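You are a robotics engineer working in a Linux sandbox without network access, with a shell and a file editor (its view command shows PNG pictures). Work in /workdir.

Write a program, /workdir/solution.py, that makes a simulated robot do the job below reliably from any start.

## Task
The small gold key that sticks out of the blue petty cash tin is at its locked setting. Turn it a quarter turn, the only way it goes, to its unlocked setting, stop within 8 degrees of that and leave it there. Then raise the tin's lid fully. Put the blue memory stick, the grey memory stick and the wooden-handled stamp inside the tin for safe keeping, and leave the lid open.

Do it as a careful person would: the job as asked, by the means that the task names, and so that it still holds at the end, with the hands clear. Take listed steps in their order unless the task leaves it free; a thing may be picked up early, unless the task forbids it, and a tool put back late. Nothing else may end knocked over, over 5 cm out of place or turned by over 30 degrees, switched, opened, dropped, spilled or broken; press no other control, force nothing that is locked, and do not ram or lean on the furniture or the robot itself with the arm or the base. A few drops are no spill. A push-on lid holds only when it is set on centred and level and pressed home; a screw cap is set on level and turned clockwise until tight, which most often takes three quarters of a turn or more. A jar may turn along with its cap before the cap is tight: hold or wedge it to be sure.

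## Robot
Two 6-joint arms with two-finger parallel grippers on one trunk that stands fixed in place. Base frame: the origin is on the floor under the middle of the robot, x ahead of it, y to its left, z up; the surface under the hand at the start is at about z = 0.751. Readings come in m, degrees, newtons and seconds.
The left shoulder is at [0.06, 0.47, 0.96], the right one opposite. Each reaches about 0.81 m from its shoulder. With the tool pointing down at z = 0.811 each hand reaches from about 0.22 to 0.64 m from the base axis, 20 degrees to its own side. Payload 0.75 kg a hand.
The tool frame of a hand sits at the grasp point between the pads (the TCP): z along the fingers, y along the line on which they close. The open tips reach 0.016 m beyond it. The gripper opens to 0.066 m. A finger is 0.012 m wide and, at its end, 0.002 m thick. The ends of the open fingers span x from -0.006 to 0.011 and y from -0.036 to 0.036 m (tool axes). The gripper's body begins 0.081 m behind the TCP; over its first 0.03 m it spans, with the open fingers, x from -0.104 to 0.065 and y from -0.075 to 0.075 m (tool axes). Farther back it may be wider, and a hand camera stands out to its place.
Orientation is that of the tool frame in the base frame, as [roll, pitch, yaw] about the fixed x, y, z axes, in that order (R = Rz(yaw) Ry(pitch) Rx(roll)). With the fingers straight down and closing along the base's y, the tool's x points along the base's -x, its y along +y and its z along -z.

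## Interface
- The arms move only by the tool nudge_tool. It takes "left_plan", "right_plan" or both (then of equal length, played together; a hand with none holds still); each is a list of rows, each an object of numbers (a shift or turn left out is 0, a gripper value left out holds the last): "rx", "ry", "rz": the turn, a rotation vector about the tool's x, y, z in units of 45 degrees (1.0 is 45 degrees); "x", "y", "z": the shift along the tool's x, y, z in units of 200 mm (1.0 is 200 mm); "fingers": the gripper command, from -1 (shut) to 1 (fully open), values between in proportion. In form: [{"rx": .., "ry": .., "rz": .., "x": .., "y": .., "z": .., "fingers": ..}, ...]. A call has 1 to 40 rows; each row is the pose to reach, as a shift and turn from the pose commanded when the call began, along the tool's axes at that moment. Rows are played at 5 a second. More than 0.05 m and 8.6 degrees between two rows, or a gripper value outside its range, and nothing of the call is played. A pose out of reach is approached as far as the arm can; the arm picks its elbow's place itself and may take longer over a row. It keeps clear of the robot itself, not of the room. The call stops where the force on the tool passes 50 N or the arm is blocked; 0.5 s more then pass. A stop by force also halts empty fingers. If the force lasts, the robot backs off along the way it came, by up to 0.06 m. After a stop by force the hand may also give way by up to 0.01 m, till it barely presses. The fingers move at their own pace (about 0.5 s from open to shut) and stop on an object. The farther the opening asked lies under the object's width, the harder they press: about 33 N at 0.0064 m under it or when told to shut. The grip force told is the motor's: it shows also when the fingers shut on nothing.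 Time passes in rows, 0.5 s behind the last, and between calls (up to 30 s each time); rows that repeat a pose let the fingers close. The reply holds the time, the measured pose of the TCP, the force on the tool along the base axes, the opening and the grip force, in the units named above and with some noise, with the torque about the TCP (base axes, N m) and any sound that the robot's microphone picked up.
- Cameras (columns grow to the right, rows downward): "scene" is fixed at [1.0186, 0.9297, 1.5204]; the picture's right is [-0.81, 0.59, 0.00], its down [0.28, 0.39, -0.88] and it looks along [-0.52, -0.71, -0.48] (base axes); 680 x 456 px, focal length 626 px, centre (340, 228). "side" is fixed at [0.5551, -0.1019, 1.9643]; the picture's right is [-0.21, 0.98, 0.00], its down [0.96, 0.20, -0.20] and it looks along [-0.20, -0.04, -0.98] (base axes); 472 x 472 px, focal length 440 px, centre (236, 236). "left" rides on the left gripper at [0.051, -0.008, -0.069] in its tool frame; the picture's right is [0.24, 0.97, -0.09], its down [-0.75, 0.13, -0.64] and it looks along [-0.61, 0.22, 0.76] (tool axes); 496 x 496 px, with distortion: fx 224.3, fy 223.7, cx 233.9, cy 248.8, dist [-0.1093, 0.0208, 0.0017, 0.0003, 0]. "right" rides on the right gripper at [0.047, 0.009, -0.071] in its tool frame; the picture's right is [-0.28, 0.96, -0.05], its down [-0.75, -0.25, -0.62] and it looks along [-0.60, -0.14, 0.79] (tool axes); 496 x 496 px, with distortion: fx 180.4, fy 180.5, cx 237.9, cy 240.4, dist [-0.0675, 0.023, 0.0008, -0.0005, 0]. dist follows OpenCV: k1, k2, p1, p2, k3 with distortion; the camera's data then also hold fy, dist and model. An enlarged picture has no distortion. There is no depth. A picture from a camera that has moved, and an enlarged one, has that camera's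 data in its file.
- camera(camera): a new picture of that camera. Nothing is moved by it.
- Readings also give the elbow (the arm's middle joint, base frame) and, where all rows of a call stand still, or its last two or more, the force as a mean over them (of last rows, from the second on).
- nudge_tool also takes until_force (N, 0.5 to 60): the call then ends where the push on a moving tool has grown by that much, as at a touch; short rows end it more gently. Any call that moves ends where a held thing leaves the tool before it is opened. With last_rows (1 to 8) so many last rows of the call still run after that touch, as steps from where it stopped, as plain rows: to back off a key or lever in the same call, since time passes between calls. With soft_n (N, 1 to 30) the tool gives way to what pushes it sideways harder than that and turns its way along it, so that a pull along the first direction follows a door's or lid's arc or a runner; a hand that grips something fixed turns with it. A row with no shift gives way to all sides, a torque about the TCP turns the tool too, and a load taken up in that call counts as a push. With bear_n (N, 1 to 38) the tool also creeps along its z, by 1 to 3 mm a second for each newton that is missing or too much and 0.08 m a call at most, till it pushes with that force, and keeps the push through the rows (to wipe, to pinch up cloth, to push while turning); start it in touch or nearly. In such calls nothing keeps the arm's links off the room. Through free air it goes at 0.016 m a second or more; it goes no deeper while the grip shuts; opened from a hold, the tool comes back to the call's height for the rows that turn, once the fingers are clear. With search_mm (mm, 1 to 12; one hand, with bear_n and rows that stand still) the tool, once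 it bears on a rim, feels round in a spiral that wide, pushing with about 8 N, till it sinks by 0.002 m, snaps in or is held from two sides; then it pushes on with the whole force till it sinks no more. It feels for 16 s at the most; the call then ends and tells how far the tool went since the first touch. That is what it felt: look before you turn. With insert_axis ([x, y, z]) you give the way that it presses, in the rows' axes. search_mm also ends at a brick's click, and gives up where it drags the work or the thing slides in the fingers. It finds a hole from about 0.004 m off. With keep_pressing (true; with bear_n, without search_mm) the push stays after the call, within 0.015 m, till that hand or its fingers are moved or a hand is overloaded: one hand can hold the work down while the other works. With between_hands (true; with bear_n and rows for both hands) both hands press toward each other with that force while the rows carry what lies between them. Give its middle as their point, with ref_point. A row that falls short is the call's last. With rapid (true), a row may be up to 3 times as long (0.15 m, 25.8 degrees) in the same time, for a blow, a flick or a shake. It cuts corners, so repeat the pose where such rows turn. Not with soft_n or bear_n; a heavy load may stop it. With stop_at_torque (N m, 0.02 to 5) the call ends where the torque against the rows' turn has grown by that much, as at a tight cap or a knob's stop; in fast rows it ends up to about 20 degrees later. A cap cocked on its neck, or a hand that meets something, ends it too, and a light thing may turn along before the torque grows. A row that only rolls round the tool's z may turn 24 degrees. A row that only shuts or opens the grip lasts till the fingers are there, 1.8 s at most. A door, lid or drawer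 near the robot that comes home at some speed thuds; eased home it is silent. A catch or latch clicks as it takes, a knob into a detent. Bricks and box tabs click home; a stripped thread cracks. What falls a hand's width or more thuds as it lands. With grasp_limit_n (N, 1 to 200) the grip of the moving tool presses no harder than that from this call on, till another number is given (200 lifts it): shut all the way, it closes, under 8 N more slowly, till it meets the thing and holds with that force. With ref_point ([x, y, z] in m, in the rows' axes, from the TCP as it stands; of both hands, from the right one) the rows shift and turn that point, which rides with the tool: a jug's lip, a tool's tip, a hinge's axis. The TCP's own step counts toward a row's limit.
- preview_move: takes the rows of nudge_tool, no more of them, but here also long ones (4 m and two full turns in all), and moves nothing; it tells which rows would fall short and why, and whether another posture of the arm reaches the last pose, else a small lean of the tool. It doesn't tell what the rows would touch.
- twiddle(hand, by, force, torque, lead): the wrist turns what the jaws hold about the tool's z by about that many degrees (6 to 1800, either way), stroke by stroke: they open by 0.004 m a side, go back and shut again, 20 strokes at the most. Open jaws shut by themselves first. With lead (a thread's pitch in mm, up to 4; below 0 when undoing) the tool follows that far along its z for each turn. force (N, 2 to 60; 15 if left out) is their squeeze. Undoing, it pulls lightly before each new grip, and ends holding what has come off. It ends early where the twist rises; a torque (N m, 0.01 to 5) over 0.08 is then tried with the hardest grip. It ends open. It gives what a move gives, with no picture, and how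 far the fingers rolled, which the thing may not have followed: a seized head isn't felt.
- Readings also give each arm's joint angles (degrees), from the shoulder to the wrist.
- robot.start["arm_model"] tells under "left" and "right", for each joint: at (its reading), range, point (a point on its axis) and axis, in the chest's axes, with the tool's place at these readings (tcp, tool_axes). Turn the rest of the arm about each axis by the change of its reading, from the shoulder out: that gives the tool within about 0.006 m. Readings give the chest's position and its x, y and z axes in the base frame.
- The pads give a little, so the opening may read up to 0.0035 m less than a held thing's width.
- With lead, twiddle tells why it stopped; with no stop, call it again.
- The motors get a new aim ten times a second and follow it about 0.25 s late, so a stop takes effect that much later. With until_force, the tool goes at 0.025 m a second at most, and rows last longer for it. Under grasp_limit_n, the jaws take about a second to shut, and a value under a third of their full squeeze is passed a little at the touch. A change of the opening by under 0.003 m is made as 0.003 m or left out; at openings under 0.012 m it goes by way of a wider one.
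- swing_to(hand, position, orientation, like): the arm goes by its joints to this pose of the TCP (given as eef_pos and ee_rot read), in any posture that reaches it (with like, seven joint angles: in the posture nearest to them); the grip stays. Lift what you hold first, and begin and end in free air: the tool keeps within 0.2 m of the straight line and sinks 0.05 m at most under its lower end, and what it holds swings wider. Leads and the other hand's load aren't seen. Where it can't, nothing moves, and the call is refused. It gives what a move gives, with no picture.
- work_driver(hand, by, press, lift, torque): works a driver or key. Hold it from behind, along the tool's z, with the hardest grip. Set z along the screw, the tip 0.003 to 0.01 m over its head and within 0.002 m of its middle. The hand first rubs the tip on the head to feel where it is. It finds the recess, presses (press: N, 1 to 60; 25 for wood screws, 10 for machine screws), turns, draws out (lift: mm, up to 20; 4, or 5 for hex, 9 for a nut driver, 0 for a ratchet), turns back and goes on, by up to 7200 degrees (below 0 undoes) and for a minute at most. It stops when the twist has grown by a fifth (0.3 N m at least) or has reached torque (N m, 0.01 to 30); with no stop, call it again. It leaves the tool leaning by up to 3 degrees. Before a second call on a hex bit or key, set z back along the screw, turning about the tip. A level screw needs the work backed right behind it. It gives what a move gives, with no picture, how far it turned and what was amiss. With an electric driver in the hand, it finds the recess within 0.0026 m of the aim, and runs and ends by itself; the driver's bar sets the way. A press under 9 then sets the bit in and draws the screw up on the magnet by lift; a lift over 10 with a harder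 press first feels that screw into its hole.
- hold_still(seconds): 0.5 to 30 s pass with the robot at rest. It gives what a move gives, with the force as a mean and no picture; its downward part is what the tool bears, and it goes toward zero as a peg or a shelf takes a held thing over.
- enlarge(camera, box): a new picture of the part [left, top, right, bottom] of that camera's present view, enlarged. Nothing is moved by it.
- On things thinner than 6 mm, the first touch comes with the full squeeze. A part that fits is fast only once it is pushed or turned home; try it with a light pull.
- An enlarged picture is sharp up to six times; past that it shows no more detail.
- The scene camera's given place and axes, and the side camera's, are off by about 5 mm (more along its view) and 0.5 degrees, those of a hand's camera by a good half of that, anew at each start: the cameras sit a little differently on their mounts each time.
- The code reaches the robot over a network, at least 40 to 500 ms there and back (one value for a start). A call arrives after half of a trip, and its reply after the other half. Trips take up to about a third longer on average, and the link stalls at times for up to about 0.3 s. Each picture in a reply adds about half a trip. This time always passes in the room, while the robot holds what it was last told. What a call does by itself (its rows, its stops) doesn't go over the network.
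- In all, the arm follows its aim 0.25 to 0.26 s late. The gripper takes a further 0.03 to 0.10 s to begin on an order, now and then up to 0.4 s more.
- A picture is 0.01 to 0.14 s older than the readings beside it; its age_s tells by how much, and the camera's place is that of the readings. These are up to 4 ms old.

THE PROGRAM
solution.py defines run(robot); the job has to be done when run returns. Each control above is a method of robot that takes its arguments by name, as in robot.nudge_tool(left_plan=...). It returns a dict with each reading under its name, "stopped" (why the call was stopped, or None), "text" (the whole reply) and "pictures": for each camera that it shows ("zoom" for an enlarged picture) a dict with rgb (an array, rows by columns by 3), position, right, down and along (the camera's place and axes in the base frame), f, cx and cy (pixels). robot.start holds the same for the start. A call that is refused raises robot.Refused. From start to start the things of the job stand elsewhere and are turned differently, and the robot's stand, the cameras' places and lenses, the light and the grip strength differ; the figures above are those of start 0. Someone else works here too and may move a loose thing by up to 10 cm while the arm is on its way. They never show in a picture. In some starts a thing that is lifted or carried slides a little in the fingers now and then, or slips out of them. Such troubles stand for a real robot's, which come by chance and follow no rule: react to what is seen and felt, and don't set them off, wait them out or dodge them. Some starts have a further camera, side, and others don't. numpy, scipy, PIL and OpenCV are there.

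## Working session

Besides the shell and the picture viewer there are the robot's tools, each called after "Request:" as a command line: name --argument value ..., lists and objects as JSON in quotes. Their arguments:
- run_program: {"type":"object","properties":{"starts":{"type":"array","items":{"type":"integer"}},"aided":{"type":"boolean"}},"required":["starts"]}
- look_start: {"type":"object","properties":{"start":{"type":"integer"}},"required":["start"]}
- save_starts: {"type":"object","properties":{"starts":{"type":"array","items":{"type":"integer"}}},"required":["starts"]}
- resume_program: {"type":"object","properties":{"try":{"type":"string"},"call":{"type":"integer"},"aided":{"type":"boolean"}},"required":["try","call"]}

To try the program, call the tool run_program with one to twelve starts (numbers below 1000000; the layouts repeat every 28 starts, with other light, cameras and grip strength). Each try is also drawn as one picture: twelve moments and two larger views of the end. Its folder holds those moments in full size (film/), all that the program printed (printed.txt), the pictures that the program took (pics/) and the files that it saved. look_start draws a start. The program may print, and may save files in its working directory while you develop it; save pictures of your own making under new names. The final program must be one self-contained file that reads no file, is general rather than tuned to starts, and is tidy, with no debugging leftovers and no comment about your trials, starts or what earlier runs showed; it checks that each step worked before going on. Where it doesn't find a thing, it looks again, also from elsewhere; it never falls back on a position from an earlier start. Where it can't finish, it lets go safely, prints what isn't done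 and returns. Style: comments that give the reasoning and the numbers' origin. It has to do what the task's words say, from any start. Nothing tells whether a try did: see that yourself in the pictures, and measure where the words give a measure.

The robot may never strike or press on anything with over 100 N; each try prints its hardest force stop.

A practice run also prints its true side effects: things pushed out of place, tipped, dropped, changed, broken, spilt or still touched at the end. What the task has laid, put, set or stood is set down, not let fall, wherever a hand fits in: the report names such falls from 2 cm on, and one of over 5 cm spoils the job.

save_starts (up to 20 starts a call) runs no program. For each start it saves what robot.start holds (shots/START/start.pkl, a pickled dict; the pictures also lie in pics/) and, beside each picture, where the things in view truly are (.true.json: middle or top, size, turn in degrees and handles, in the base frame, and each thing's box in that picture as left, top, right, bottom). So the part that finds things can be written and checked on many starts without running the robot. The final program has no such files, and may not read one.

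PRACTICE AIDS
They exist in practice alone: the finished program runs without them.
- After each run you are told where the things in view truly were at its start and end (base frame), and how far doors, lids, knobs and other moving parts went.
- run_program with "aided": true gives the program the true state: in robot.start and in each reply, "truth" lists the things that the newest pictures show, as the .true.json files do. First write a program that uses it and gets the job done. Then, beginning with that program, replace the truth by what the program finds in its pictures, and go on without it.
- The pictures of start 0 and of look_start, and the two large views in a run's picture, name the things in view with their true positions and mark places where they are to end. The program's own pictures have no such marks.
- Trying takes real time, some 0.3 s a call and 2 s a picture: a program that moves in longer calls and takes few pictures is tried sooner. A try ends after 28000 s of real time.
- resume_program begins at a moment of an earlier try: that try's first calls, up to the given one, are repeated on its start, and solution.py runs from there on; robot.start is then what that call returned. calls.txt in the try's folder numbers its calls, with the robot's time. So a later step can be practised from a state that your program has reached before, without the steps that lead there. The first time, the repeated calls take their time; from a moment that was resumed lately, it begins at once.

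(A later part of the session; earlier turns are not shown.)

```bash
cd /workdir && sed -n 262,332p src/60_job.py
```

```text
                      speed=0.16, width=width)

    # ------------------------------------------------------------ the key

    def key_pose(self, first, lean, angle, back=0.0):
        """The fingertips over nearly all of the key's bow, turned about the lock, or drawn back."""
        R = rot(UP, lean) @ rot(Y, max(angle, first)) @ FACING
        return tips_at(self.belief.placed(LOCK + Y * (0.009 + back)), self.belief.tin.R @ R)

    def plan_key(self, arm):
        """The wrist's first angle and the hand's lean, both nought if the arm reaches, and the cost."""
        def path(first, lean):
            return [self.key_pose(first, lean, angle, 0.004) for angle in range(0, 121, 30)]
        return self.choose(path, priced(itertools.product(range(0, 25, 4), range(-16, 17)), [8, 1.5]),
                           self.ground_boxes(), 0.02, arm)

    def face_key(self):
        """Bring the half-open fingers up to the key. Gives the plan for turning it, and its angle."""
        self.look_from([0, 0.165, 0.1], 25)
        self.check_tin()
        plan, _ = self.plan_key(self.arm)
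        pose = self.key_pose(*plan, min(self.belief.x[Belief.KEY_ANGLE], 97))
        self.arm.move(self.arm.raised(pose, self.belief.tin.R @ [0, 0.025, 0.01]), width=0.04)
        return plan, self.measure(Belief.KEY_ANGLE, KEY_RESTS)

    def take_key(self, plan, angle):
        pose = self.key_pose(*plan, angle)
        self.arm.move(pose, speed=0.1)
        self.arm.settle(pose)
        self.arm.grip(0)

    def leave_key(self, plan, back):
        """Let go of the key, maybe draw back, and look. Gives the plan for going on, and its angle."""
        swung = abs(plan[1]) > 2  # a leaning hand swings the tin round to it
        self.arm.grip(0.04)
        if back or swung:
            self.arm.move(self.arm.raised(self.arm.now, self.belief.tin.R @ Y * 0.025), speed=0.06)
        if swung:
            self.belief.loosen(Belief.TIN, [0.015, 0.015, 0, 6])
            return self.face_key()
        return plan, self.measure(Belief.KEY_ANGLE, KEY_RESTS)

    def free_lock(self, plan, pitch, yaw):
        """Try to get the lock past its first 10 degrees, where it is stiff.

        The key winds up in its slot and passes on the most, 0.35 N m, at about 45 degrees; much
        farther on it would twist out. A brisk turn adds a little. A key that is first tilted
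        edgeways, as one jiggles it, passes on a third more.
        """
        arm = self.arm
        # Pushing in by 2 mm keeps the key home. A leaning hand pushes farther, so that no corner
        # of the tin swings out over the desk.
        hand = partial(self.key_pose, *plan, back=-0.002 - HALF_LENGTH * np.radians(abs(plan[1])))
        slot = self.belief.tin * level_pose(LOCK - 0.005 * Y, 0)
        tilt = slot * Pose(0 * UP, turn([pitch, 0, yaw])) * slot.inverse()
        stroke = arm.solve([hand(0), *[tilt * hand(angle) for angle in (14, 38, 62)], hand(40)])
        if pitch and arm.room(stroke) < 0:
            return plan, 0
        self.take_key(plan, 0)
        arm.play(stroke, rapid=True)
        if arm.twist > 0.08:  # the key is still wound up: unwind it, or it may stay wedged
            arm.play(arm.solve([hand(20), hand(0)]), rapid=True)
        return self.leave_key(plan, back=False)

    def turn_to_stop(self, plan, angle):
        """Turn the key well up against the lock's stop, and back to where no twist is left in it.

        The lock trails the hand by 12 degrees, and 20 more wind the key up to 0.3 N m. If they
        don't, the key has slipped round in its slot, and it goes all the way back.
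        """
        hand = partial(self.key_pose, *plan, back=-0.002)
```

```bash
cd /workdir && sed -n 332,362p src/60_job.py; cat dev/hooks.py; ls runs | tail -12
```

```text
        hand = partial(self.key_pose, *plan, back=-0.002)
        self.take_key(plan, min(angle, 98))
        self.arm.move(*[hand(to) for to in (*range(int(angle), 122, 7), 122, 122, 122)], speed=0.16)
        self.key_at_stop = self.arm.twist > 0.17
        self.arm.move(*[hand(to) for to in range(114, 97 if self.key_at_stop else 0, -8)], speed=0.17)
        return self.leave_key(plan, back=True)

    def turn_key(self):
        """A picture gives the key's angle only within some 12 degrees, so the stop has to set it."""
        plan, angle = self.face_key()
        jiggles = list(JIGGLES)
        while not (self.key_at_stop and angle > 78):
            if not jiggles:
                raise Hopeless("the key won't turn")
            jiggle = jiggles.pop(0)
            if angle <= KEY_SLACK:
                plan, angle = self.free_lock(plan, *jiggle)
            if angle > KEY_SLACK:
                plan, angle = self.turn_to_stop(plan, angle)

    # ------------------------------------------------------------ the lid

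    def lip_pose(self, lean, angle, back=0.0):
        """The shut fingertips in the corner under the lid's lip, with the lid at an angle."""
        pitch, yaw_shut, yaw_open = lean
        R = (rot(UP, np.interp(angle, [20, 100], [yaw_shut, yaw_open]))
             @ rot(X, np.interp(angle, [10, 70], [0, 10 + pitch])) @ rot(Y, 90) @ FACING)
        pose = tips_at(self.belief.placed(HINGE + rot(X, angle) @ [0, 0.171, 0.0005]), self.belief.tin.R @ R)
        return pose.shifted(-pose.R[:, 2] * back)

    def plan_lid(self):


# ---- development hooks
import pickle as _pk, traceback as _tb, sys as _sys
np.set_printoptions(precision=4, suppress=True, linewidth=250)
_S = dict(n=0, truth={}, t=0, calls=0, log=None)
def log(*a):
    if _S['log'] is None: _S['log'] = open('log.txt', 'w')
    _S['log'].write(' '.join(' '.join(map(str, a)).split()) + '\n'); _S['log'].flush()
def _who(k=2):
    f = _sys._getframe(k); o = []
    while f and len(o) < 3:
        if f.f_code.co_name not in ('w', 'go', 'move', 'play', 'send', 'sweep', 'sweep_to', 'run', '<genexpr>', '<lambda>') and f.f_code.co_filename == log.__code__.co_filename: o.append(f.f_code.co_name)
        f = f.f_back
    return '<'.join(o[:2])
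class _Robot:
    def __init__(s, r): s._r = r; s.start = r.start; s.Refused = r.Refused; s._t(r.start)
    def _t(s, r):
        for t in r.get('truth') or []: _S['truth'][t['name']] = t
        _S['t'] = r.get('t', _S['t']); _S['last'] = r
    def __getattr__(s, k):
        def call(**kw):
            try: r = getattr(s._r, k)(**kw)
            except s.Refused as e: log('REFUSED', k, e); raise
            _S['calls'] += 1; s._t(r)
            x = [l for l in r['text'].split('\n') if l.startswith('heard')]
            if x or r['stopped']: log('!!', k, r['stopped'], x)
            return r
        return call
def _wrap(cls, name, after):
    f = getattr(cls, name)
    def w(self, *a, **k):
        r = f(self, *a, **k); after(self, r, *a, **k); return r
    setattr(cls, name, w)
def _play(s, r, path, *a, **k):
    g = s.pose(path[-1]); n = s.now
    log(f"c{_S['calls']} t{_S['t']:.0f} play {_who()} n={len(path)} p={n.p.round(3)} err={((n.p-g.p)*1000).round(1)} {n.gap(g)[1]:.1f}d q={s.q.round(0)} F={np.array(_S['last'][s.side+'_wrist_force']).round(0)} w={s.width} gf={_S['last'].get(s.side+'_finger_force')} tw={s.twist:.2f}")
    _S.setdefault('moves', []).append(dict(path=np.array(path), q=s.q, F=np.array(_S['last'][s.side+'_wrist_force']), who=_who(), ok=r))
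_wrap(Arm, 'play', _play)
_wrap(Arm, 'grip', lambda s, r, *a, **k: log(f"c{_S['calls']} grip {a} w={s.width} gf={_S['last'].get(s.side+'_finger_force')} p={s.now.p} F={np.array(_S['last'][s.side+'_wrist_force']).round(0)}"))
def _pic(j, v, kind="hand", *a, **k):
    _S['n'] += 1; v.n = _S['n']; arm = j.arm
    pic = dict(_S['last']['pictures']['zoom'])
    d = dict(pic=pic, cam=arm.side if kind == 'hand' else kind, truth=dict(_S['truth']), now=_S['last'].get('truth'), x=j.belief.x.copy(), cov=j.belief.cov.copy(), who=_who())
    if arm: d.update(p=arm.reading.p, R=arm.reading.R, q=arm.read_q, w=arm.width)
    _pk.dump(d, open('v%02d.pkl' % v.n, 'wb')); log(f"c{_S['calls']} PIC v{v.n:02d} {kind} {_who()}")
_wrap(Job, 'picture', _pic)
def _truth():
    T = _S['truth']
    if 'petty cash tin' not in T: return ''
    t = T['petty cash tin']; g = lambda n: T.get(n, {}).get('now')
    return f"TRUE {t['centre'][:2]} {t['foot_top_z'][0]} {wrap(t['yaw']+180)} tilt{t['tilt']} lid {g('petty cash tin lid')} lock {g('petty cash tin lock')}" + _keyout()
def _keyout():
    T = _S['truth']
    try: return " k%.0f" % (1000 * np.linalg.norm(np.subtract(T['petty cash key']['centre'], T['petty cash tin lock']['pivot'])) - 21)
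    except KeyError: return ""
def _match(b, r, v, fe, reach):
    f, q = r; o = ''
    if v.kind == 'hand':
        t0 = b.tin.inverse() * b.set_camera(v).tool; t1 = f.tin.inverse() * f.set_camera(v).tool
        o = f"tip {(t1([PAD_X,0,TIP])*1000).round(1)} innov {((t1.p-t0.p)*1000).round(1)} dq {f.x[:6].round(1)}"
    log(f"   match {fe.__name__[:3]} r{reach:.0f} q={q:.2f} tin {f.x[6:9].round(3)} {f.x[9]:.1f} s{f.x[10]:.3f} lid {f.x[11]:.1f} key {f.x[12]:.1f} {o} {_truth()}")
_wrap(Belief, 'match', _match)
_wrap(Job, 'choose', lambda j, r, *a, **k: 3 < r[1] < 150 and 'grasp' not in _who() and 'place' not in _who() and log('   choose', _who(), r[0], round(r[1], 1)))
_TN = {'blue memory stick': 'backup memory stick', 'grey memory stick': 'archive memory stick', 'stamp': 'paid stamp'}
def _tt(th):
    t = _S['truth'].get(_TN[th.name])
    return f"TRUE {np.round(t['centre'],3)} z0 {t['foot_top_z'][0]} yaw {t['yaw']} tilt {t['tilt']}" if t else ''
def _spot(j, r, th, v, c, rad):
    log(f"   spot {th.name[:5]} {r}", f"{th.middle().round(3)} z0 {th.level:.3f} yaw {heading(th.pose.R[:,0]):.0f} up {th.pose.R[2,2]:.1f}" if r else '', 'sc', _S.get('sc'), _tt(th)); _S['sc'] = []
_wrap(Job, 'spot', _spot)
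def _sight(cls):
    f = cls.sightings
    def w(self, *a, **k):
        r = list(f(self, *a, **k)); _S.setdefault('sc', []).extend(round(float(x[0]), 2) for x in r); return r
    cls.sightings = w
_sight(Stick); _sight(Stamp)
def _ori(p): return f"z{p.R[:,2].round(2)} y{p.R[:,1].round(2)}"
_wrap(Job, 'plan_grasp', lambda j, r, th: log(f"   grasp {th.name[:5]} cost {r[1]:.1f} open {r[2]:.3f} {r[0][0].p.round(3)} {_ori(r[0][0])}"))
_wrap(Job, 'plan_place', lambda j, r: log(f"   place cost {r[1]:.1f} {j.belief.tin.local(r[0].p).round(3)} {_ori(r[0])}"))
_fi = Failure.__init__
def _finit(s, *a): log('FAILURE', type(s).__name__, *a); _fi(s, *a)
Failure.__init__ = _finit
_run = run
def run(robot):
    try: _run(_Robot(robot))
    except BaseException: log('CRASH', _tb.format_exc()); raise
    finally:
        log('END t', _S['t'], 'calls', _S['calls'], 'pics', _S['n']); _pk.dump(_S.get('moves'), open('moves.pkl', 'wb'))
029_start22
030_start10
030_start17
031_start10
031_start17
032_start10
032_start13
033_start13
034_start1000
034_start1004
034_start61
034_start74
```

```bash
cd /workdir && cut -c1-230 runs/034_start74/log.txt | sed -n 1,200p | grep -v "match fin" | awk '/^c2[0-9] |^c3[0-9] |^c4[0-9] |^c5[0-9] /{p=1} p' | head -70; ls runs/034_start74 runs/034_start74/film
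```

```text
c20 PIC v07 hand measure<face_key
match tin r30 q=0.73 tin [ 0.524 -0.441 0.862] 1.8 s-0.002 lid 0.1 key 25.9 tip [ -0.7 117.7 44.1] innov [1.3 0.7 0.2] dq [ 0.1 -0.3 0. 0.5 1. -1.7] TRUE [0.526, -0.439] 0.859 2.0 tilt0 lid -0.0 lock 34.5 k1
c21 t28 play take_key<free_lock n=2 p=[ 0.518 -0.333 0.899] err=[-1.4 -1.4 0.3] 0.4d q=[ -37. 63. 55. 72. 119. -123.] F=[ 22. 18. -12.] w=0.0399 gf=0.0 tw=0.04
c22 t29 play settle<take_key n=1 p=[ 0.519 -0.333 0.899] err=[-1. -1.3 0.8] 0.1d q=[ -37. 63. 55. 73. 119. -123.] F=[-19. -14. 7.] w=0.0399 gf=0.1 tw=-0.02
c23 t29 play settle<take_key n=1 p=[ 0.518 -0.332 0.899] err=[-1.4 -0.3 0.5] 0.2d q=[ -37. 63. 55. 73. 119. -123.] F=[-14. -10. 5.] w=0.0399 gf=0.1 tw=-0.09
c24 t30 play settle<take_key n=1 p=[ 0.518 -0.331 0.9 ] err=[-1.3 0.6 1.3] 0.5d q=[ -37. 64. 54. 73. 119. -123.] F=[-20. -15. 6.] w=0.0399 gf=0.1 tw=-0.01
c25 grip (0,) w=0.0009 gf=25.7 p=[ 0.5186 -0.3316 0.9003] F=[-13. -10. 6.]
c26 t33 play free_lock<turn_key n=5 p=[ 0.52 -0.336 0.899] err=[-1.9 2.2 1. ] 1.0d q=[-37. 63. 55. 72. 119. -82.] F=[ 19. 17. -10.] w=0.0009 gf=26.4 tw=-0.16
c27 grip (0.04,) w=0.0399 gf=0.1 p=[ 0.5196 -0.3359 0.8984] F=[-3. -2. 0.]
c28 PIC v08 hand measure<leave_key
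match tin r37 q=0.83 tin [ 0.523 -0.444 0.862] 2.9 s-0.002 lid 0.1 key 37.5 tip [ 0.4 94.7 33. ] innov [ 2.7 5.9 -0.6] dq [-0.2 -0.2 -0.1 0.4 0.9 -1.6] TRUE [0.525, -0.445] 0.859 3.0 tilt0 lid -0.0 lock 48.0 k0
c29 t36 play take_key<turn_to_stop n=1 p=[ 0.519 -0.335 0.896] err=[ 0.1 0.3 -1.9] 0.4d q=[-37. 63. 57. 73. 118. -86.] F=[ 21. 15. -11.] w=0.0399 gf=0.0 tw=-0.10
c30 t36 play settle<take_key n=1 p=[ 0.518 -0.335 0.896] err=[-0.2 0.5 -1.9] 0.2d q=[-37. 63. 57. 73. 118. -87.] F=[ 7. 7. -9.] w=0.0399 gf=0.0 tw=0.04
c31 t37 play settle<take_key n=1 p=[ 0.518 -0.335 0.897] err=[-0.2 0.5 -0.9] 0.1d q=[-37. 62. 57. 73. 118. -87.] F=[ 19. 15. -11.] w=0.0399 gf=0.0 tw=-0.02
c32 grip (0,) w=0.001 gf=25.9 p=[ 0.5183 -0.3348 0.897 ] F=[18. 15. -4.]
c33 t42 play turn_to_stop<turn_key n=16 p=[ 0.517 -0.336 0.894] err=[-1.9 0.8 0.6] 1.0d q=[-37. 63. 58. 72. 118. -4.] F=[-12. -7. 0.] w=0.0015 gf=26.0 tw=0.32
c34 t44 play turn_to_stop<turn_key n=3 p=[ 0.519 -0.336 0.894] err=[-1. 1. -1.2] 0.7d q=[-37. 63. 57. 72. 117. -26.] F=[ 2. 2. -0.] w=0.0009 gf=25.9 tw=-0.12
c35 grip (0.04,) w=0.0399 gf=0.0 p=[ 0.519 -0.3362 0.8954] F=[-5. -5. -3.]
c36 t46 play leave_key<turn_to_stop n=3 p=[ 0.517 -0.311 0.898] err=[-1.2 0.4 2.6] 0.3d q=[-39. 66. 50. 73. 121. -22.] F=[-20. -18. 7.] w=0.0399 gf=0.0 tw=-0.05
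c37 PIC v09 hand measure<leave_key
match tin r31 q=0.89 tin [ 0.523 -0.445 0.862] 3.8 s-0.002 lid 0.1 key 99.4 tip [ 0.1 118.5 37. ] innov [2.3 1.2 1.1] dq [-0.3 -0.3 -0.2 0.4 0.9 -1.6] TRUE [0.525, -0.447] 0.859 3.0 tilt0 lid -0.0 lock 89.5 k1
c38 t47 play raise_lid<open_tin n=2 p=[ 0.509 -0.309 0.912] err=[-0.2 0.7 0.1] 0.4d q=[-41. 58. 63. 74. 115. -35.] F=[ 19. 16. -11.] w=0.0 gf=20.4 tw=-0.08
c39 PIC v10 hand check_tin<raise_lid
match tin r18 q=0.89 tin [ 0.523 -0.445 0.862] 3.8 s-0.002 lid 0.1 key 98.7 tip [ -5.1 119.4 49.9] innov [-0. -0.3 0.8] dq [-0.2 -0.6 -0.1 0. 0.8 -1.8] TRUE [0.525, -0.447] 0.859 3.0 tilt0 lid -0.0 lock 89.5 k1
c40 t49 play raise_lid<open_tin n=5 p=[ 0.517 -0.344 0.91 ] err=[-0.1 0.1 -1.7] 0.1d q=[-38. 55. 70. 74. 111. -38.] F=[ 16. 15. -10.] w=0.0 gf=20.6 tw=-0.10
c41 t50 play settle<raise_lid n=1 p=[ 0.516 -0.344 0.91 ] err=[-0.7 0. -1.1] 0.2d q=[-38. 55. 70. 74. 111. -38.] F=[-1. -0. -6.] w=0.0 gf=20.7 tw=0.08
c42 t50 play settle<raise_lid n=1 p=[ 0.516 -0.344 0.911] err=[-0.4 0.3 -0.1] 0.2d q=[-38. 55. 70. 75. 111. -38.] F=[-3. -2. -7.] w=0.0 gf=20.2 tw=0.02
c43 t52 play raise_lid<open_tin n=2 p=[ 0.516 -0.344 0.917] err=[-0.2 0.2 -5.6] 0.6d q=[-38. 54. 70. 75. 111. -37.] F=[ 19. 15. -13.] w=0.0 gf=20.0 tw=0.04
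c44 t53 play raise_lid<open_tin n=3 p=[ 0.515 -0.345 0.928] err=[-1.7 -0.2 -5.5] 1.0d q=[-38. 53. 71. 75. 112. -36.] F=[ 16. 13. -14.] w=0.0298 gf=0.0 tw=0.14
c45 t54 play raise_lid<open_tin n=1 p=[ 0.515 -0.346 0.941] err=[-1.4 0.7 -5.4] 0.5d q=[-38. 51. 71. 75. 112. -35.] F=[ 18. 15. -13.] w=0.0 gf=20.8 tw=-0.03
c46 PIC v11 hand measure<raise_lid
match tin r50 q=0.79 tin [ 0.522 -0.447 0.862] 4.0 s-0.002 lid 8.4 key 97.9 tip [-0.1 85.3 78.4] innov [ 1.3 2.8 -0.3] dq [-0.3 -0.5 -0.1 0. 0.8 -1.7] TRUE [0.524, -0.449] 0.859 4.0 tilt0 lid 7.8 lock 89.5 k0
c47 t61 play raise_lid<open_tin n=30 p=[ 0.528 -0.491 1.097] err=[ 1.4 -0.7 1.2] 0.4d q=[-21. 28. 75. 76. 104. -16.] F=[-18. -7. -2.] w=0.0 gf=20.3 tw=0.05
!! nudge_tool None ['heard: thud, click, click, click']
c48 t62 play raise_lid<open_tin n=5 p=[ 0.518 -0.382 1.117] err=[-0.7 -0.1 2.4] 0.4d q=[-33. 36. 56. 77. 117. -8.] F=[-20. -13. -4.] w=0.0656 gf=0.0 tw=-0.00
c49 PIC v12 hand measure<raise_lid
match tin r29 q=0.00 tin [ 0.522 -0.447 0.862] 4.0 s-0.002 lid 0.0 key 97.9 tip [ -2.3 48.9 252.5] innov [0. 0. 0.] dq [-0.3 -0.5 -0.1 0. 0.8 -1.7] TRUE [0.581, -0.725] 0.783 10.0 tilt173 lid -0.0 lock 89.5 k412
FAILURE Failure the tin isn't as it should be
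!! nudge_tool None ['heard: thud']
c50 t64 play back_off<open_tin n=4 p=[ 0.515 -0.343 1.127] err=[ 0.1 -0.2 2. ] 0.1d q=[-36. 42. 44. 80. 122. -2.] F=[-22. -17. -6.] w=0.0656 gf=0.0 tw=-0.01
c51 t68 play travel<look_from n=19 p=[ 0.452 -0.245 1.1 ] err=[ 1.2 -0.2 -2.2] 0.4d q=[ -37. 30. 41. 19. 119. -115.] F=[8. 5. 3.] w=0.0656 gf=0.0 tw=-0.01
c52 PIC v13 hand measure<survey
match tin r31 q=0.00 tin [ 0.522 -0.447 0.862] 4.0 s-0.002 lid 0.0 key 97.9 tip [-55.8 203.8 221.8] innov [0. 0. 0.] dq [-0.3 -0.5 -0.1 0. 0.8 -1.7] TRUE [0.581, -0.725] 0.783 10.0 tilt173 lid -0.0 lock 89.5 k412
FAILURE Failure the tin isn't as it should be
match tin r11 q=0.85 tin [ 0.514 -0.432 0.86 ] -3.0 s-0.002 lid 0.5 key 97.9 TRUE [0.581, -0.725] 0.783 10.0 tilt173 lid -0.0 lock 89.5 k412
c53 PIC v14 scene find_tin<approach_tin
match tin r32 q=0.00 tin [ 0.514 -0.432 0.86 ] -3.0 s-0.002 lid 0.5 key 97.9 TRUE [0.581, -0.725] 0.783 10.0 tilt173 lid -0.0 lock 89.5 k412
match tin r28 q=0.12 tin [ 0.51 -1.204 0.665] 41.6 s-0.002 lid 0.9 key 97.9 TRUE [0.581, -0.725] 0.783 10.0 tilt173 lid -0.0 lock 89.5 k412
match tin r29 q=0.29 tin [ 0.516 -1.206 0.666] -11.0 s-0.002 lid 0.4 key 97.9 TRUE [0.581, -0.725] 0.783 10.0 tilt173 lid -0.0 lock 89.5 k412
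match tin r29 q=0.29 tin [ 0.515 -1.209 0.665] -11.1 s-0.002 lid 0.4 key 97.9 TRUE [0.581, -0.725] 0.783 10.0 tilt173 lid -0.0 lock 89.5 k412
match tin r29 q=0.11 tin [ 0.513 -1.153 0.678] 42.1 s-0.002 lid 0.6 key 97.9 TRUE [0.581, -0.725] 0.783 10.0 tilt173 lid -0.0 lock 89.5 k412
match tin r29 q=0.24 tin [ 0.521 -1.163 0.665] 73.2 s-0.002 lid 1.3 key 97.9 TRUE [0.581, -0.725] 0.783 10.0 tilt173 lid -0.0 lock 89.5 k412
match tin r8 q=0.85 tin [ 0.521 -0.426 0.852] -3.7 s-0.001 lid 0.7 key 97.9 TRUE [0.581, -0.725] 0.783 10.0 tilt173 lid -0.0 lock 89.5 k412
c54 PIC v15 side find_tin<approach_tin
match tin r23 q=0.00 tin [ 0.521 -0.426 0.852] -3.7 s-0.001 lid 0.7 key 97.9 TRUE [0.581, -0.725] 0.783 10.0 tilt173 lid -0.0 lock 89.5 k412
c55 t74 play take<find_tin n=9 p=[ 0.269 -0.322 1.219] err=[ 1. -0.5 -0.1] 0.2d q=[-35. -11. 70. 0. 121. -35.] F=[ 1. 2. -8.] w=0.0656 gf=0.0 tw=0.07
c56 PIC v16 hand take<find_tin
match tin r33 q=0.00 tin [ 0.521 -0.426 0.852] -3.7 s-0.001 lid 0.7 key 97.9 tip [-281.5 880.2 289.5] innov [0. 0. 0.] dq [0. 0. 0. 0. 0. 0.] TRUE [0.581, -0.725] 0.783 10.0 tilt173 lid -0.0 lock 89.5 k412
c58 t77 play find_tin<approach_tin n=3 p=[0.391 0.468 1.168] err=[ 1.3 -1.5 -2.3] 0.4d q=[ 0. -11. 83. -0. 95. 0.] F=[-12. 0. -10.] w=0.066 gf=0.0 tw=0.06
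c59 PIC v17 hand find_tin<approach_tin
c60 t79 play find_tin<approach_tin n=7 p=[0.295 0.239 1.168] err=[ 2.3 2.1 -2.2] 0.3d q=[ 44. -12. 83. 0. 95. -0.] F=[ -8. 8. -10.] w=0.066 gf=0.1 tw=-0.07
c61 PIC v18 hand find_tin<approach_tin
c62 t81 play take<find_tin n=6 p=[0.303 0.469 1.157] err=[ 2.6 -1. 0.2] 0.2d q=[ 0. -19. 90. 0. 109. -0.] F=[-10. -0. -12.] w=0.066 gf=0.0 tw=-0.03
c63 PIC v19 hand take<find_tin
match tin r44 q=0.00 tin [ 0.521 -0.426 0.852] -3.7 s-0.001 lid 0.7 key 97.9 tip [-256. 88.4 348.7] innov [0. 0. 0.] dq [ 0. 0. 0. 0. -0. 0.] TRUE [0.581, -0.725] 0.783 10.0 tilt173 lid -0.0 lock 89.5 k412
c64 t83 play find_tin<approach_tin n=5 p=[ 0.391 -0.471 1.17 ] err=[ 0.9 -0.8 0.5] 0.3d q=[ 0. -11. 82. 0. 95. 0.] F=[0. 0. 6.] w=0.0656 gf=0.1 tw=0.01
c65 PIC v20 hand find_tin<approach_tin
match tin r12 q=0.56 tin [ 0.559 -0.753 0.746] 12.8 s-0.001 lid 0.6 key 97.9 tip [-109.8 305.5 389.1] innov [ 35.3 -22.7 -40.4] dq [-0.2 1.6 1.4 2.7 2.7 0.6] TRUE [0.581, -0.725] 0.783 10.0 tilt173 lid -0.0 lock 89.5 k412
match tin r11 q=0.55 tin [ 0.554 -0.762 0.747] 11.6 s-0.001 lid 0.7 key 97.9 tip [-110. 307.5 388.9] innov [100.6 16.3 -41.1] dq [0.2 1.7 1.4 2.9 2.7 0.1] TRUE [0.581, -0.725] 0.783 10.0 tilt173 lid -0.0 lock 89.5 k412
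match tin r11 q=0.55 tin [ 0.563 -0.746 0.745] 13.9 s-0.001 lid 0.6 key 97.9 tip [-109.2 304.7 389.8] innov [-35.2 -47.4 -41. ] dq [-0.7 1.6 1.4 2.5 2.7 1.2] TRUE [0.581, -0.725] 0.783 10.0 tilt173 lid -0.0 lock 89.5 k412
runs/034_start74:
calls.txt
film
film.png
log.txt
moves.pkl
pics
printed.txt
solution.py
v01.pkl
v02.pkl
v03.pkl
v04.pkl
v05.pkl
v06.pkl
v07.pkl
v08.pkl
v09.pkl
v10.pkl
v11.pkl
v12.pkl
v13.pkl
v14.pkl
v15.pkl
v16.pkl
v17.pkl
v18.pkl
v19.pkl
v20.pkl
v21.pkl

runs/034_start74/film:
00_0s.png
01_6s.png
02_16s.png
03_22s.png
04_33s.png
05_38s.png
06_49s.png
07_54s.png
08_68s.png
09_74s.png
10_86s.png
11_89s.png
```

View /workdir/runs/034_start74/film.png

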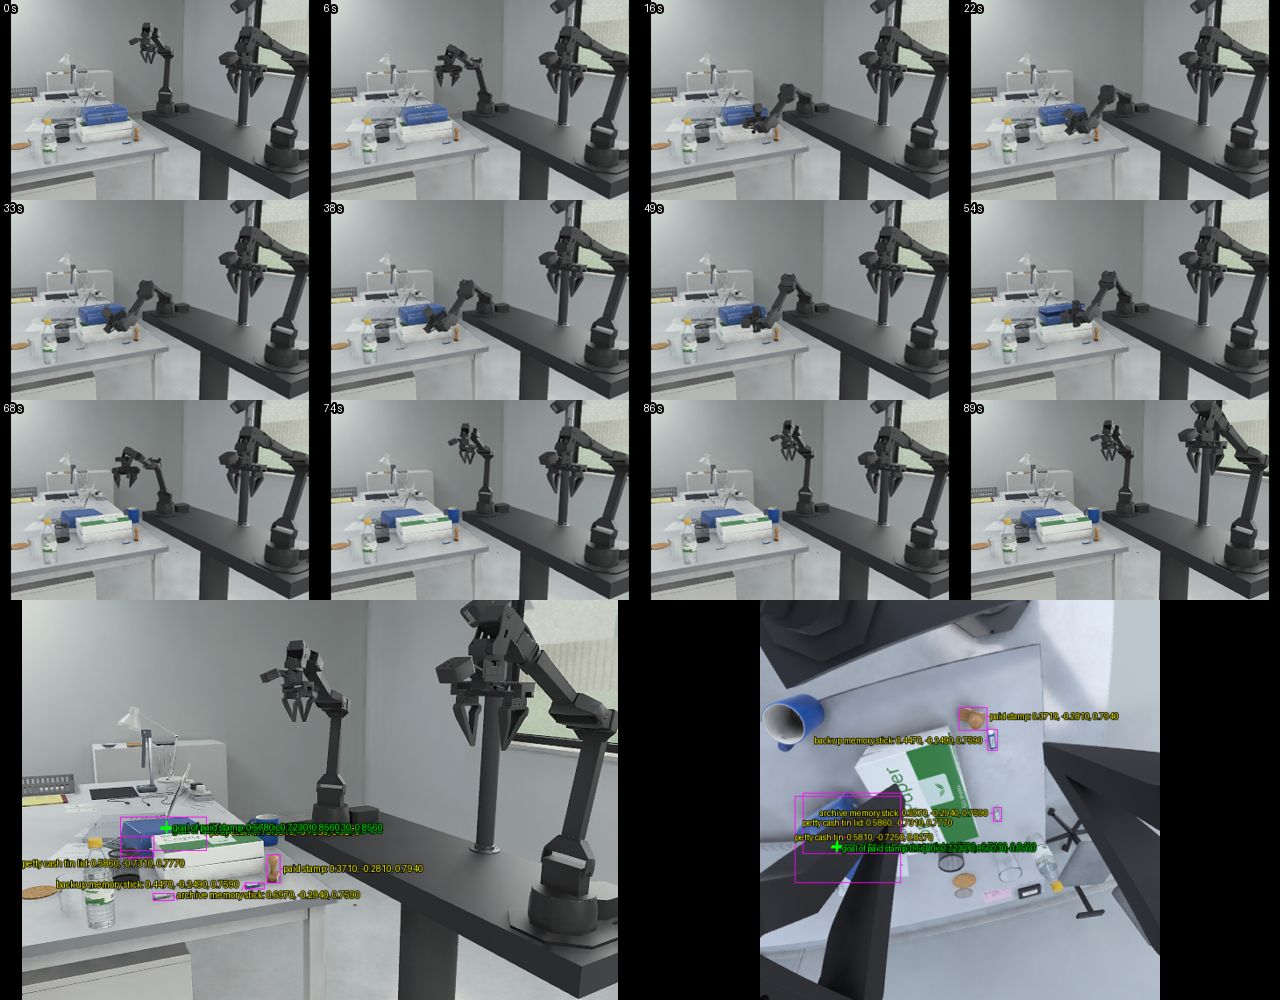

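```bash
cd /workdir && cat dev/sheet.py; python dev/sheet.py runs/034_start74 500 10 11 12 || python dev/sheet.py 034_start74 500 10 11 12; tail -20 runs/034_start74/printed.txt | cut -c1-600
```

```text
import sys,pickle,numpy as np,cv2
run=sys.argv[1]; ims=[]
S=int(sys.argv[2])
for n in sys.argv[3:]:
    r=run
    if ':' in n: r,n=n.split(':')
    d=pickle.load(open(f'/workdir/runs/{r}/v{int(n):02d}.pkl','rb')); im=np.array(d['pic']['rgb'],np.uint8)[...,::-1]
    im=cv2.resize(im,(S,S),interpolation=cv2.INTER_AREA).copy(); cv2.putText(im,r.split('start')[1]+':'+n,(4,16),0,0.55,(0,0,255),2); ims.append(im)
c=min(len(ims),1500//S)
while len(ims)%c: ims.append(ims[0]*0)
cv2.imwrite('/tmp/s.png',np.vstack([np.hstack(ims[i:i+c]) for i in range(0,len(ims),c)]))
Giving up: a pose is out of the arm's reach.
Not done: turning the key.
Not done: raising the lid.
Not done: putting the blue memory stick into the tin.
Not done: putting the grey memory stick into the tin.
Not done: putting the stamp into the tin.Traceback (most recent call last):
  File "/workdir/dev/sheet.py", line 7, in <module>
    d=pickle.load(open(f'/workdir/runs/{r}/v{int(n):02d}.pkl','rb')); im=np.array(d['pic']['rgb'],np.uint8)[...,::-1]
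                  ~~~~^^^^^^^^^^^^^^^^^^^^^^^^^^^^^^^^^^^^^^^^^^^^^
FileNotFoundError: [Errno 2] No such file or directory: '/workdir/runs/runs/034_start74/v10.pkl'
```

```bash
cd /workdir && python dev/sheet.py 034_start74 500 3 10 11; grep -n "TRUE" runs/034_start74/log.txt | head -8 | sed 's/.*TRUE/TRUE/'; grep -n "choose" runs/034_start74/log.txt | head; cat src/40_tin.py | sed -n 1,40p
```

```text
TRUE [0.52, -0.422] 0.859 -4.0 tilt0 lid -0.0 lock None
TRUE [0.52, -0.422] 0.859 -4.0 tilt0 lid -0.0 lock None
TRUE [0.52, -0.422] 0.859 -4.0 tilt0 lid -0.0 lock None
TRUE [0.52, -0.422] 0.859 -4.0 tilt0 lid -0.0 lock None
TRUE [0.52, -0.422] 0.859 -4.0 tilt0 lid -0.0 lock None
TRUE [0.52, -0.422] 0.859 -4.0 tilt0 lid -0.0 lock 0.0 k1
TRUE [0.52, -0.422] 0.859 -4.0 tilt0 lid -0.0 lock 0.0 k1
TRUE [0.52, -0.422] 0.859 -4.0 tilt0 lid -0.0 lock 0.0 k1
8:choose plan_key<approach_tin (0, 6) 25.4
21:choose plan_key<face_key (0, 8) 42.8
35:choose plan_key<face_key (0, 2) 3.2
115:choose look_from<approach_tin (0, 0, 0) 64.0
118:choose look_from<survey (0, 0, 0) 64.0
121:choose look_from<survey (0, 0, 0) 64.0
# ---------------------------------------------------------------- the tin
# Its axes: the origin in the middle of its foot, x along the hinge, y toward the key, z up.

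def tin_shell(*levels):
    """Corners of a stack of rounded rectangles, each given as (height, inset from the rim)."""
    arc = np.radians([0, 30, 60, 90])
    return np.array([[sx * (0.1175 - inset + 0.0075 * np.cos(a)), sy * (0.0765 - inset + 0.0075 * np.sin(a)), z]
                     for z, inset in levels for sx in (-1, 1) for sy in (-1, 1) for a in arc])


HALF_LENGTH, HALF_DEPTH, RIM = 0.125, 0.084, 0.0535
HINGE = np.array([0, -0.0865, 0.054])
LOCK = np.array([0, 0.084, 0.033])
CIRCLE = np.array([[np.cos(a), np.sin(a)] for a in np.radians(np.arange(0, 360, 20))])
BODY, LID, KEY = 0, 1, 2
BLUE_PARTS = [(BODY, tin_shell((0, 0.0077), (0.004, 0.0057), (RIM, 0))),
              (LID, tin_shell((RIM, 0), (0.075, 0.0025), (0.077, 0.004), (0.081, 0.0125))),
              (LID, box_corners([-0.033, 0.083, 0.0565], [0.033, 0.0915, 0.0635]))]
METAL_PARTS = [(BODY, LOCK + [[0.0085 * c, y, 0.0085 * s] for c, s in CIRCLE for y in (-0.002, 0.002)]),
               (KEY, LOCK + [[x, 0.0175 + 0.011 * c, 0.011 * s] for c, s in CIRCLE for x in (-0.001, 0.001)])]


class Belief:
    """A Kalman filter over the tin's pose and the errors of the arm and the cameras.

    The joint readings put a level hand up to 3 cm from where it is. The tin is a large target
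    of known shape, so every picture of it also calibrates the arm.
    """

    JOINTS, TIN, YAW, SIZE, LID_ANGLE, KEY_ANGLE = slice(0, 6), slice(6, 10), 9, 10, 11, 12
    CAMERA = {"hand": slice(13, 19), "scene": slice(19, 25), "side": slice(25, 31)}
    SPREAD = np.r_[1.5, 1, 1, 2.5, 1.5, 1.5, [0.03] * 3, 6, 0.01, 0.1, 0.1,
                   [0.003] * 3, [0.3] * 3, ([0.006] * 3 + [0.5] * 3) * 2]

    def __init__(self):
        self.x = np.zeros(len(self.SPREAD))
        self.cov = np.diag(self.SPREAD ** 2)

    def copy(self):
        twin = Belief()
```

View /tmp/s.png

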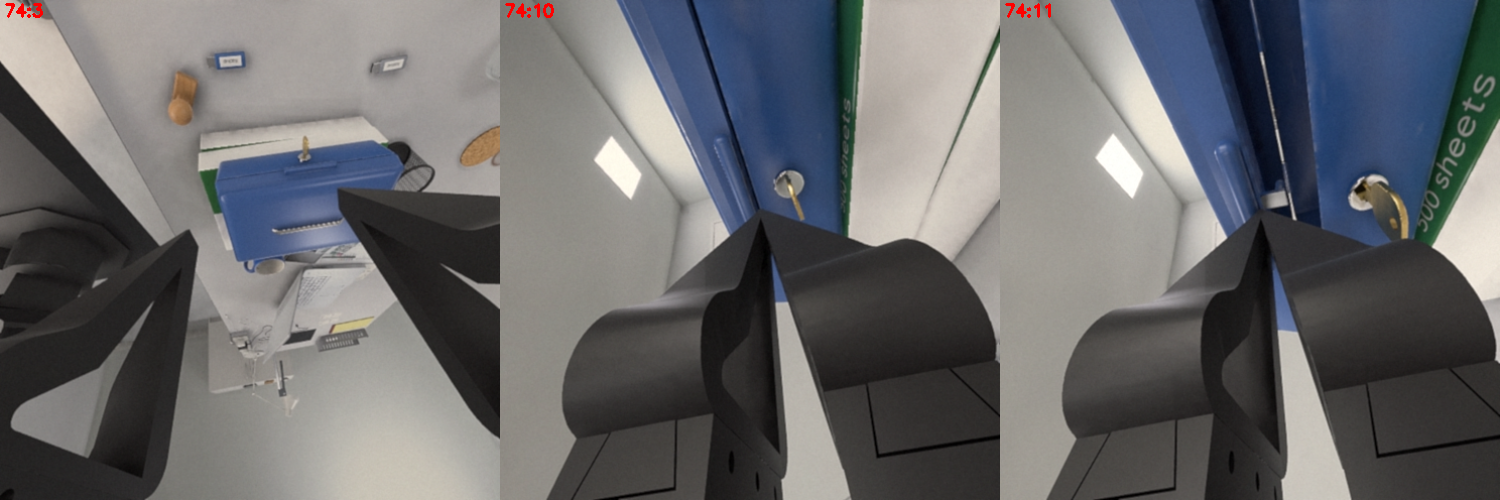

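```bash
cd /workdir && ls dev; cat dev/e13.py; sed -n 1,40p dev/e11b.py | cut -c1-200; sed -n 1,45p src/50_things.py
```

```text
an3.py
an4.py
b009.pkl
cache009.py
dg.py
e1.py
e10b.py
e10h.py
e11b.py
e11c.py
e11d.py
e11h.py
e12.py
e12u.py
e13.py
e2.py
e3.py
e4.py
e5.py
e6.py
e7.py
e8.py
e9.py
e9b.py
e9h.py
fitfinger.py
fitshape.py
fitstamp.py
hooks.py
jerr.py
lg.sh
lib0.py
lib1.py
load.py
m0.png
m1.png
mont.py
mount.pkl
reams0.pkl
reams1.pkl
reams10.pkl
reams11.pkl
reams12.pkl
reams13.pkl
reams14.pkl
reams15.pkl
reams16.pkl
reams17.pkl
reams18.pkl
reams19.pkl
reams2.pkl
reams20.pkl
reams21.pkl
reams22.pkl
reams23.pkl
reams24.pkl
reams25.pkl
reams26.pkl
reams27.pkl
reams3.pkl
reams4.pkl
reams5.pkl
reams6.pkl
reams7.pkl
reams8.pkl
reams9.pkl
rep.py
sheet.py
src_bak1
src_bak2
src_bak3
src_bak4_hold
summ.py
summ2.py
t_chain.py
t_hold.py
t_job.py
t_key.py
t_key2.py
t_plan.py
t_reach.py
t_reams.py
t_scene.py
t_show.py
t_things.py
tips.py
v.png
def run(robot):
    j = Job(robot); j.survey(); plan, a = j.face_key(); plan, a = j.free_lock(plan); j.take_key(plan, a); arm = j.arm
    for to in (60, 70, 80, 90, 100, 108, 116, 122, 128, 134, 116, 106, 98, 90):
        arm.move(j.key_pose(*plan, to, -0.002), speed=0.16)
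        print(to, _S['truth']['petty cash tin lock']['now'], round((np.array(_S['last'][arm.side + '_torque']) @ arm.reading.R)[2], 2), arm.width, _keyout(), end='; ')
    at(-8); arm.grip(0); s('grip')
    arm.play(arm.solve([P(a, -1) for a in (16, 40, 64, 40, 20)]), rapid=True)
    if s('fast') > 3: return
    release()
    g = brace(28); j.measure(12, range(-10, 170, 5))
    for F in (0, 10, 20):
        at(0, -3); arm.grip(0)
        arm.push = -j.belief.tin.R @ Y * F
        for a in (0, 16, 28, 36, 42, 48):
            mv(P(a, -3))
            if s(f'F{F} a{a}') > 3: return
        mv(P(0, -3))
        arm.play(arm.solve([P(a, -3) for a in (24, 48, 56, 40, 20)]), rapid=True)
        if s('fast') > 3: return
        release()
# ---------------------------------------------------------------- the reams under the tin

REAMS = np.array([0.15, 0.106, 0.104])  # half their length, half their width, and the height of both


def find_reams(view, belief):
    """The pose of the top of the reams that lays most of their edges on edges in a view from the front."""
    light = cv2.GaussianBlur(np.log(view.grey + 20), (0, 0), 1)
    edge = cv2.GaussianBlur(np.minimum(np.hypot(*np.gradient(light)), 0.04), (0, 0), 1)
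    unseen = view.hidden | view.cover(*[belief.placed(corners, part) for part, corners in BLUE_PARTS])
    edge[grow(unseen, 3)] = 0.012  # what is hidden speaks neither for a pose nor against it
    lines = [([-1, 1, z], [1, 1, z], 30) for z in (0, -0.5, -1)]
    lines += [([x, 1, 0], end, 10) for x in (-1, 1) for end in ([x, 1, -1], [x, 0, 0])]
    points = np.vstack([np.linspace(*line) for line in lines]) * REAMS
    shifts = np.array(list(itertools.product(np.arange(-0.06, 0.061, 0.002), np.arange(-0.06, 0.041, 0.002), [0])))
    best, most = None, 0
    for yaw in range(-20, 21):
        pixels = view.project(belief.tin(points @ rot(UP, yaw).T + shifts[:, None]))
        scores = sample(edge, pixels).mean(1)
        if scores.max() > most:
            best, most = level_pose(shifts[scores.argmax()], yaw), scores.max()
    return belief.tin * best


# ---------------------------------------------------------------- the loose things

def ring(radius, z):
    return np.c_[CIRCLE[::2] * radius, np.full(len(CIRCLE) // 2, z)]


class Thing:
    """A thing to be put away. Its PARTS are convex solids in its own axes."""

    def __init__(self, name):
        self.name = name
        self.corners = np.unique(np.vstack([np.vstack(self.PARTS) * [middle, 1, 1] for middle in (0, 1)]
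                                           + [self.PARTS[0] * [1, 1, 0]]), axis=0)
        self.low, self.high = self.corners.min(0), self.corners.max(0)
        self.pose = None      # where it was last seen or let go
        self.handled = False  # whether the hand has had it
        self.stowed = False   # whether it has been seen in the tin
        self.tumbled = False  # whether it may have fallen on another face

    def middle(self, pose=None):
        return (pose or self.pose)((self.low + self.high) / 2)
```

```bash
cd /workdir && cat dev/t_plan.py | head -50; cat dev/load.py | head -40
```

```text
exec(open('/workdir/dev/load.py').read())
import os
from multiprocessing import Pool
def setup(s):
    st,T=shot(s); t=true_tin(T)
    class Rb: start=st
    j=Job(Rb); j.belief.x[6:10]=[*t.p,heading(t.R[:,0])]
    f=f'/workdir/dev/reams{s}.pkl'
    if not os.path.exists(f):
        v=View(st['pictures']['scene'],'scene'); b,q=j.belief.match(v,tin_edges,14); b.set_camera(v); r=b.tin.inverse()*find_reams(v,b); pickle.dump((r.p,r.R),open(f,'wb'))
    j.reams=j.belief.tin*Pose(*ld(f))
    for th,n,dy in zip(j.things,('backup memory stick','archive memory stick','paid stamp'),(90,90,0)):
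        x=T[n]; th.pose=level_pose([*x['centre'][:2],j.desk],x['yaw']+dy)*level_pose([-.006*(dy>0),0,0],0)
    j.arm=min(j.arms,key=lambda a:j.plan_key(a)[1]); return j
def describe(j,th,poses,cost,opening):
    g=poses[0]; y=g.R[:,1]
    return f" | {th.name[:4]} c{cost:.0f} o{opening*1000:.0f} p{np.degrees(np.arcsin(-g.R[2,0])):.0f} l{np.degrees(np.arcsin(y[2])):.0f} y{wrap(heading(y)-heading(th.pose.R[:,0])):.0f} r{j.arm.room(j.arm.solve(poses)):.0f}"
def one(s):
    t0=time.time(); j=setup(s); hand,c=j.plan_key(j.arm); o=f"{s:2d} {j.arm.side[0]} key{c:.0f}{hand if c>1 else ''} {time.time()-t0:.0f}s"
    j.belief.x[11]=105
    for th in j.things:
        t0=time.time(); poses,cost,opening=j.plan_grasp(th); o+=describe(j,th,poses,cost,opening)
        j.held=th,poses[0].inverse()*th.pose,poses[0]; j.arm.width=min(opening-th.SPARE+.003,.054)
        p,c=j.plan_place(); th.stowed=True; th.pose=p*j.held[1]; j.held=None
        o+=f" > c{c:.0f} {(j.belief.tin.local(th.middle())[:2]*1000).round().astype(int)} t{np.degrees(np.arccos(min(th.pose.R[2,2],1))):.0f} {time.time()-t0:.0f}s"
    return o
if __name__=='__main__':
    for o in Pool(2).map(one,[int(a) for a in sys.argv[1:]] or range(28)): print(' '.join(o.split()))
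import glob,pickle,json,numpy as np,cv2,sys,time
from PIL import Image
np.set_printoptions(precision=4,suppress=True,linewidth=200)
for _f in sorted(glob.glob('/workdir/src/*.py')):
    exec(compile(open(_f).read(),_f,'exec'))
def ld(f): return pickle.load(open(f,'rb'))
def true_tin(T):
    t=T['petty cash tin']; p=np.array(t['centre']); p[2]=t['foot_top_z'][0]
    return level_pose(p,t['yaw']+180)
def shot(s):
    T={}
    for f in glob.glob(f'/workdir/shots/{s}/pics/*.true.json'):
        for t in json.load(open(f))['things']: T[t['name']]=t
    return ld(f'/workdir/shots/{s}/start.pkl'),T
SHOTS=sorted(int(f.split('/')[-1]) for f in glob.glob('/workdir/shots/*'))
def mont(ims,cols,out='/workdir/dev/m1.png',size=None):
    ims=[np.clip(i,0,255).astype(np.uint8) for i in ims]
    ims=[np.dstack([i]*3) if i.ndim==2 else i for i in ims]
    if size: ims=[cv2.resize(i,(size,int(size*i.shape[0]/i.shape[1])),interpolation=cv2.INTER_AREA) for i in ims]
    w=max(i.shape[1] for i in ims);h=max(i.shape[0] for i in ims)
    W=np.zeros((-(-len(ims)//cols)*h,cols*w,3),np.uint8)
    for j,i in enumerate(ims): W[(j//cols)*h:(j//cols)*h+i.shape[0],(j%cols)*w:(j%cols)*w+i.shape[1]]=i
    Image.fromarray(W).save(out)
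def dots(im,px,c,r=1):
    for x,y in np.reshape(px,(-1,2)): cv2.circle(im,(int(round(x)),int(round(y))),r,c,-1)
class FakeArm(Linkage):
    def __init__(s,d):
        super().__init__(ld('/workdir/shots/0/start.pkl'),d['cam']); s.reading=Pose(d['p'],d['R']); s.read_q=s.solve([s.reading])[0]; s.width=d['w']
def view_of(d):
    return View(d['pic'],'hand',FakeArm(d)) if d['cam'] in('left','right') else View(d['pic'],d['cam'])
def draw_tin(v,b,reach=3):
    b.set_camera(v); im=v.rgb.copy(); im[v.hidden]*=[1,.6,.6]
    for part,c in BLUE_PARTS+METAL_PARTS:
        cv2.polylines(im,[cv2.convexHull(np.clip(v.project(b.placed(c,part)),-1e4,1e4).astype(np.float32)).round().astype(np.int32)],True,(255,255,0),1)
    dots(im,tin_edges(v,b,reach)[2],(255,0,0),1); return im
```

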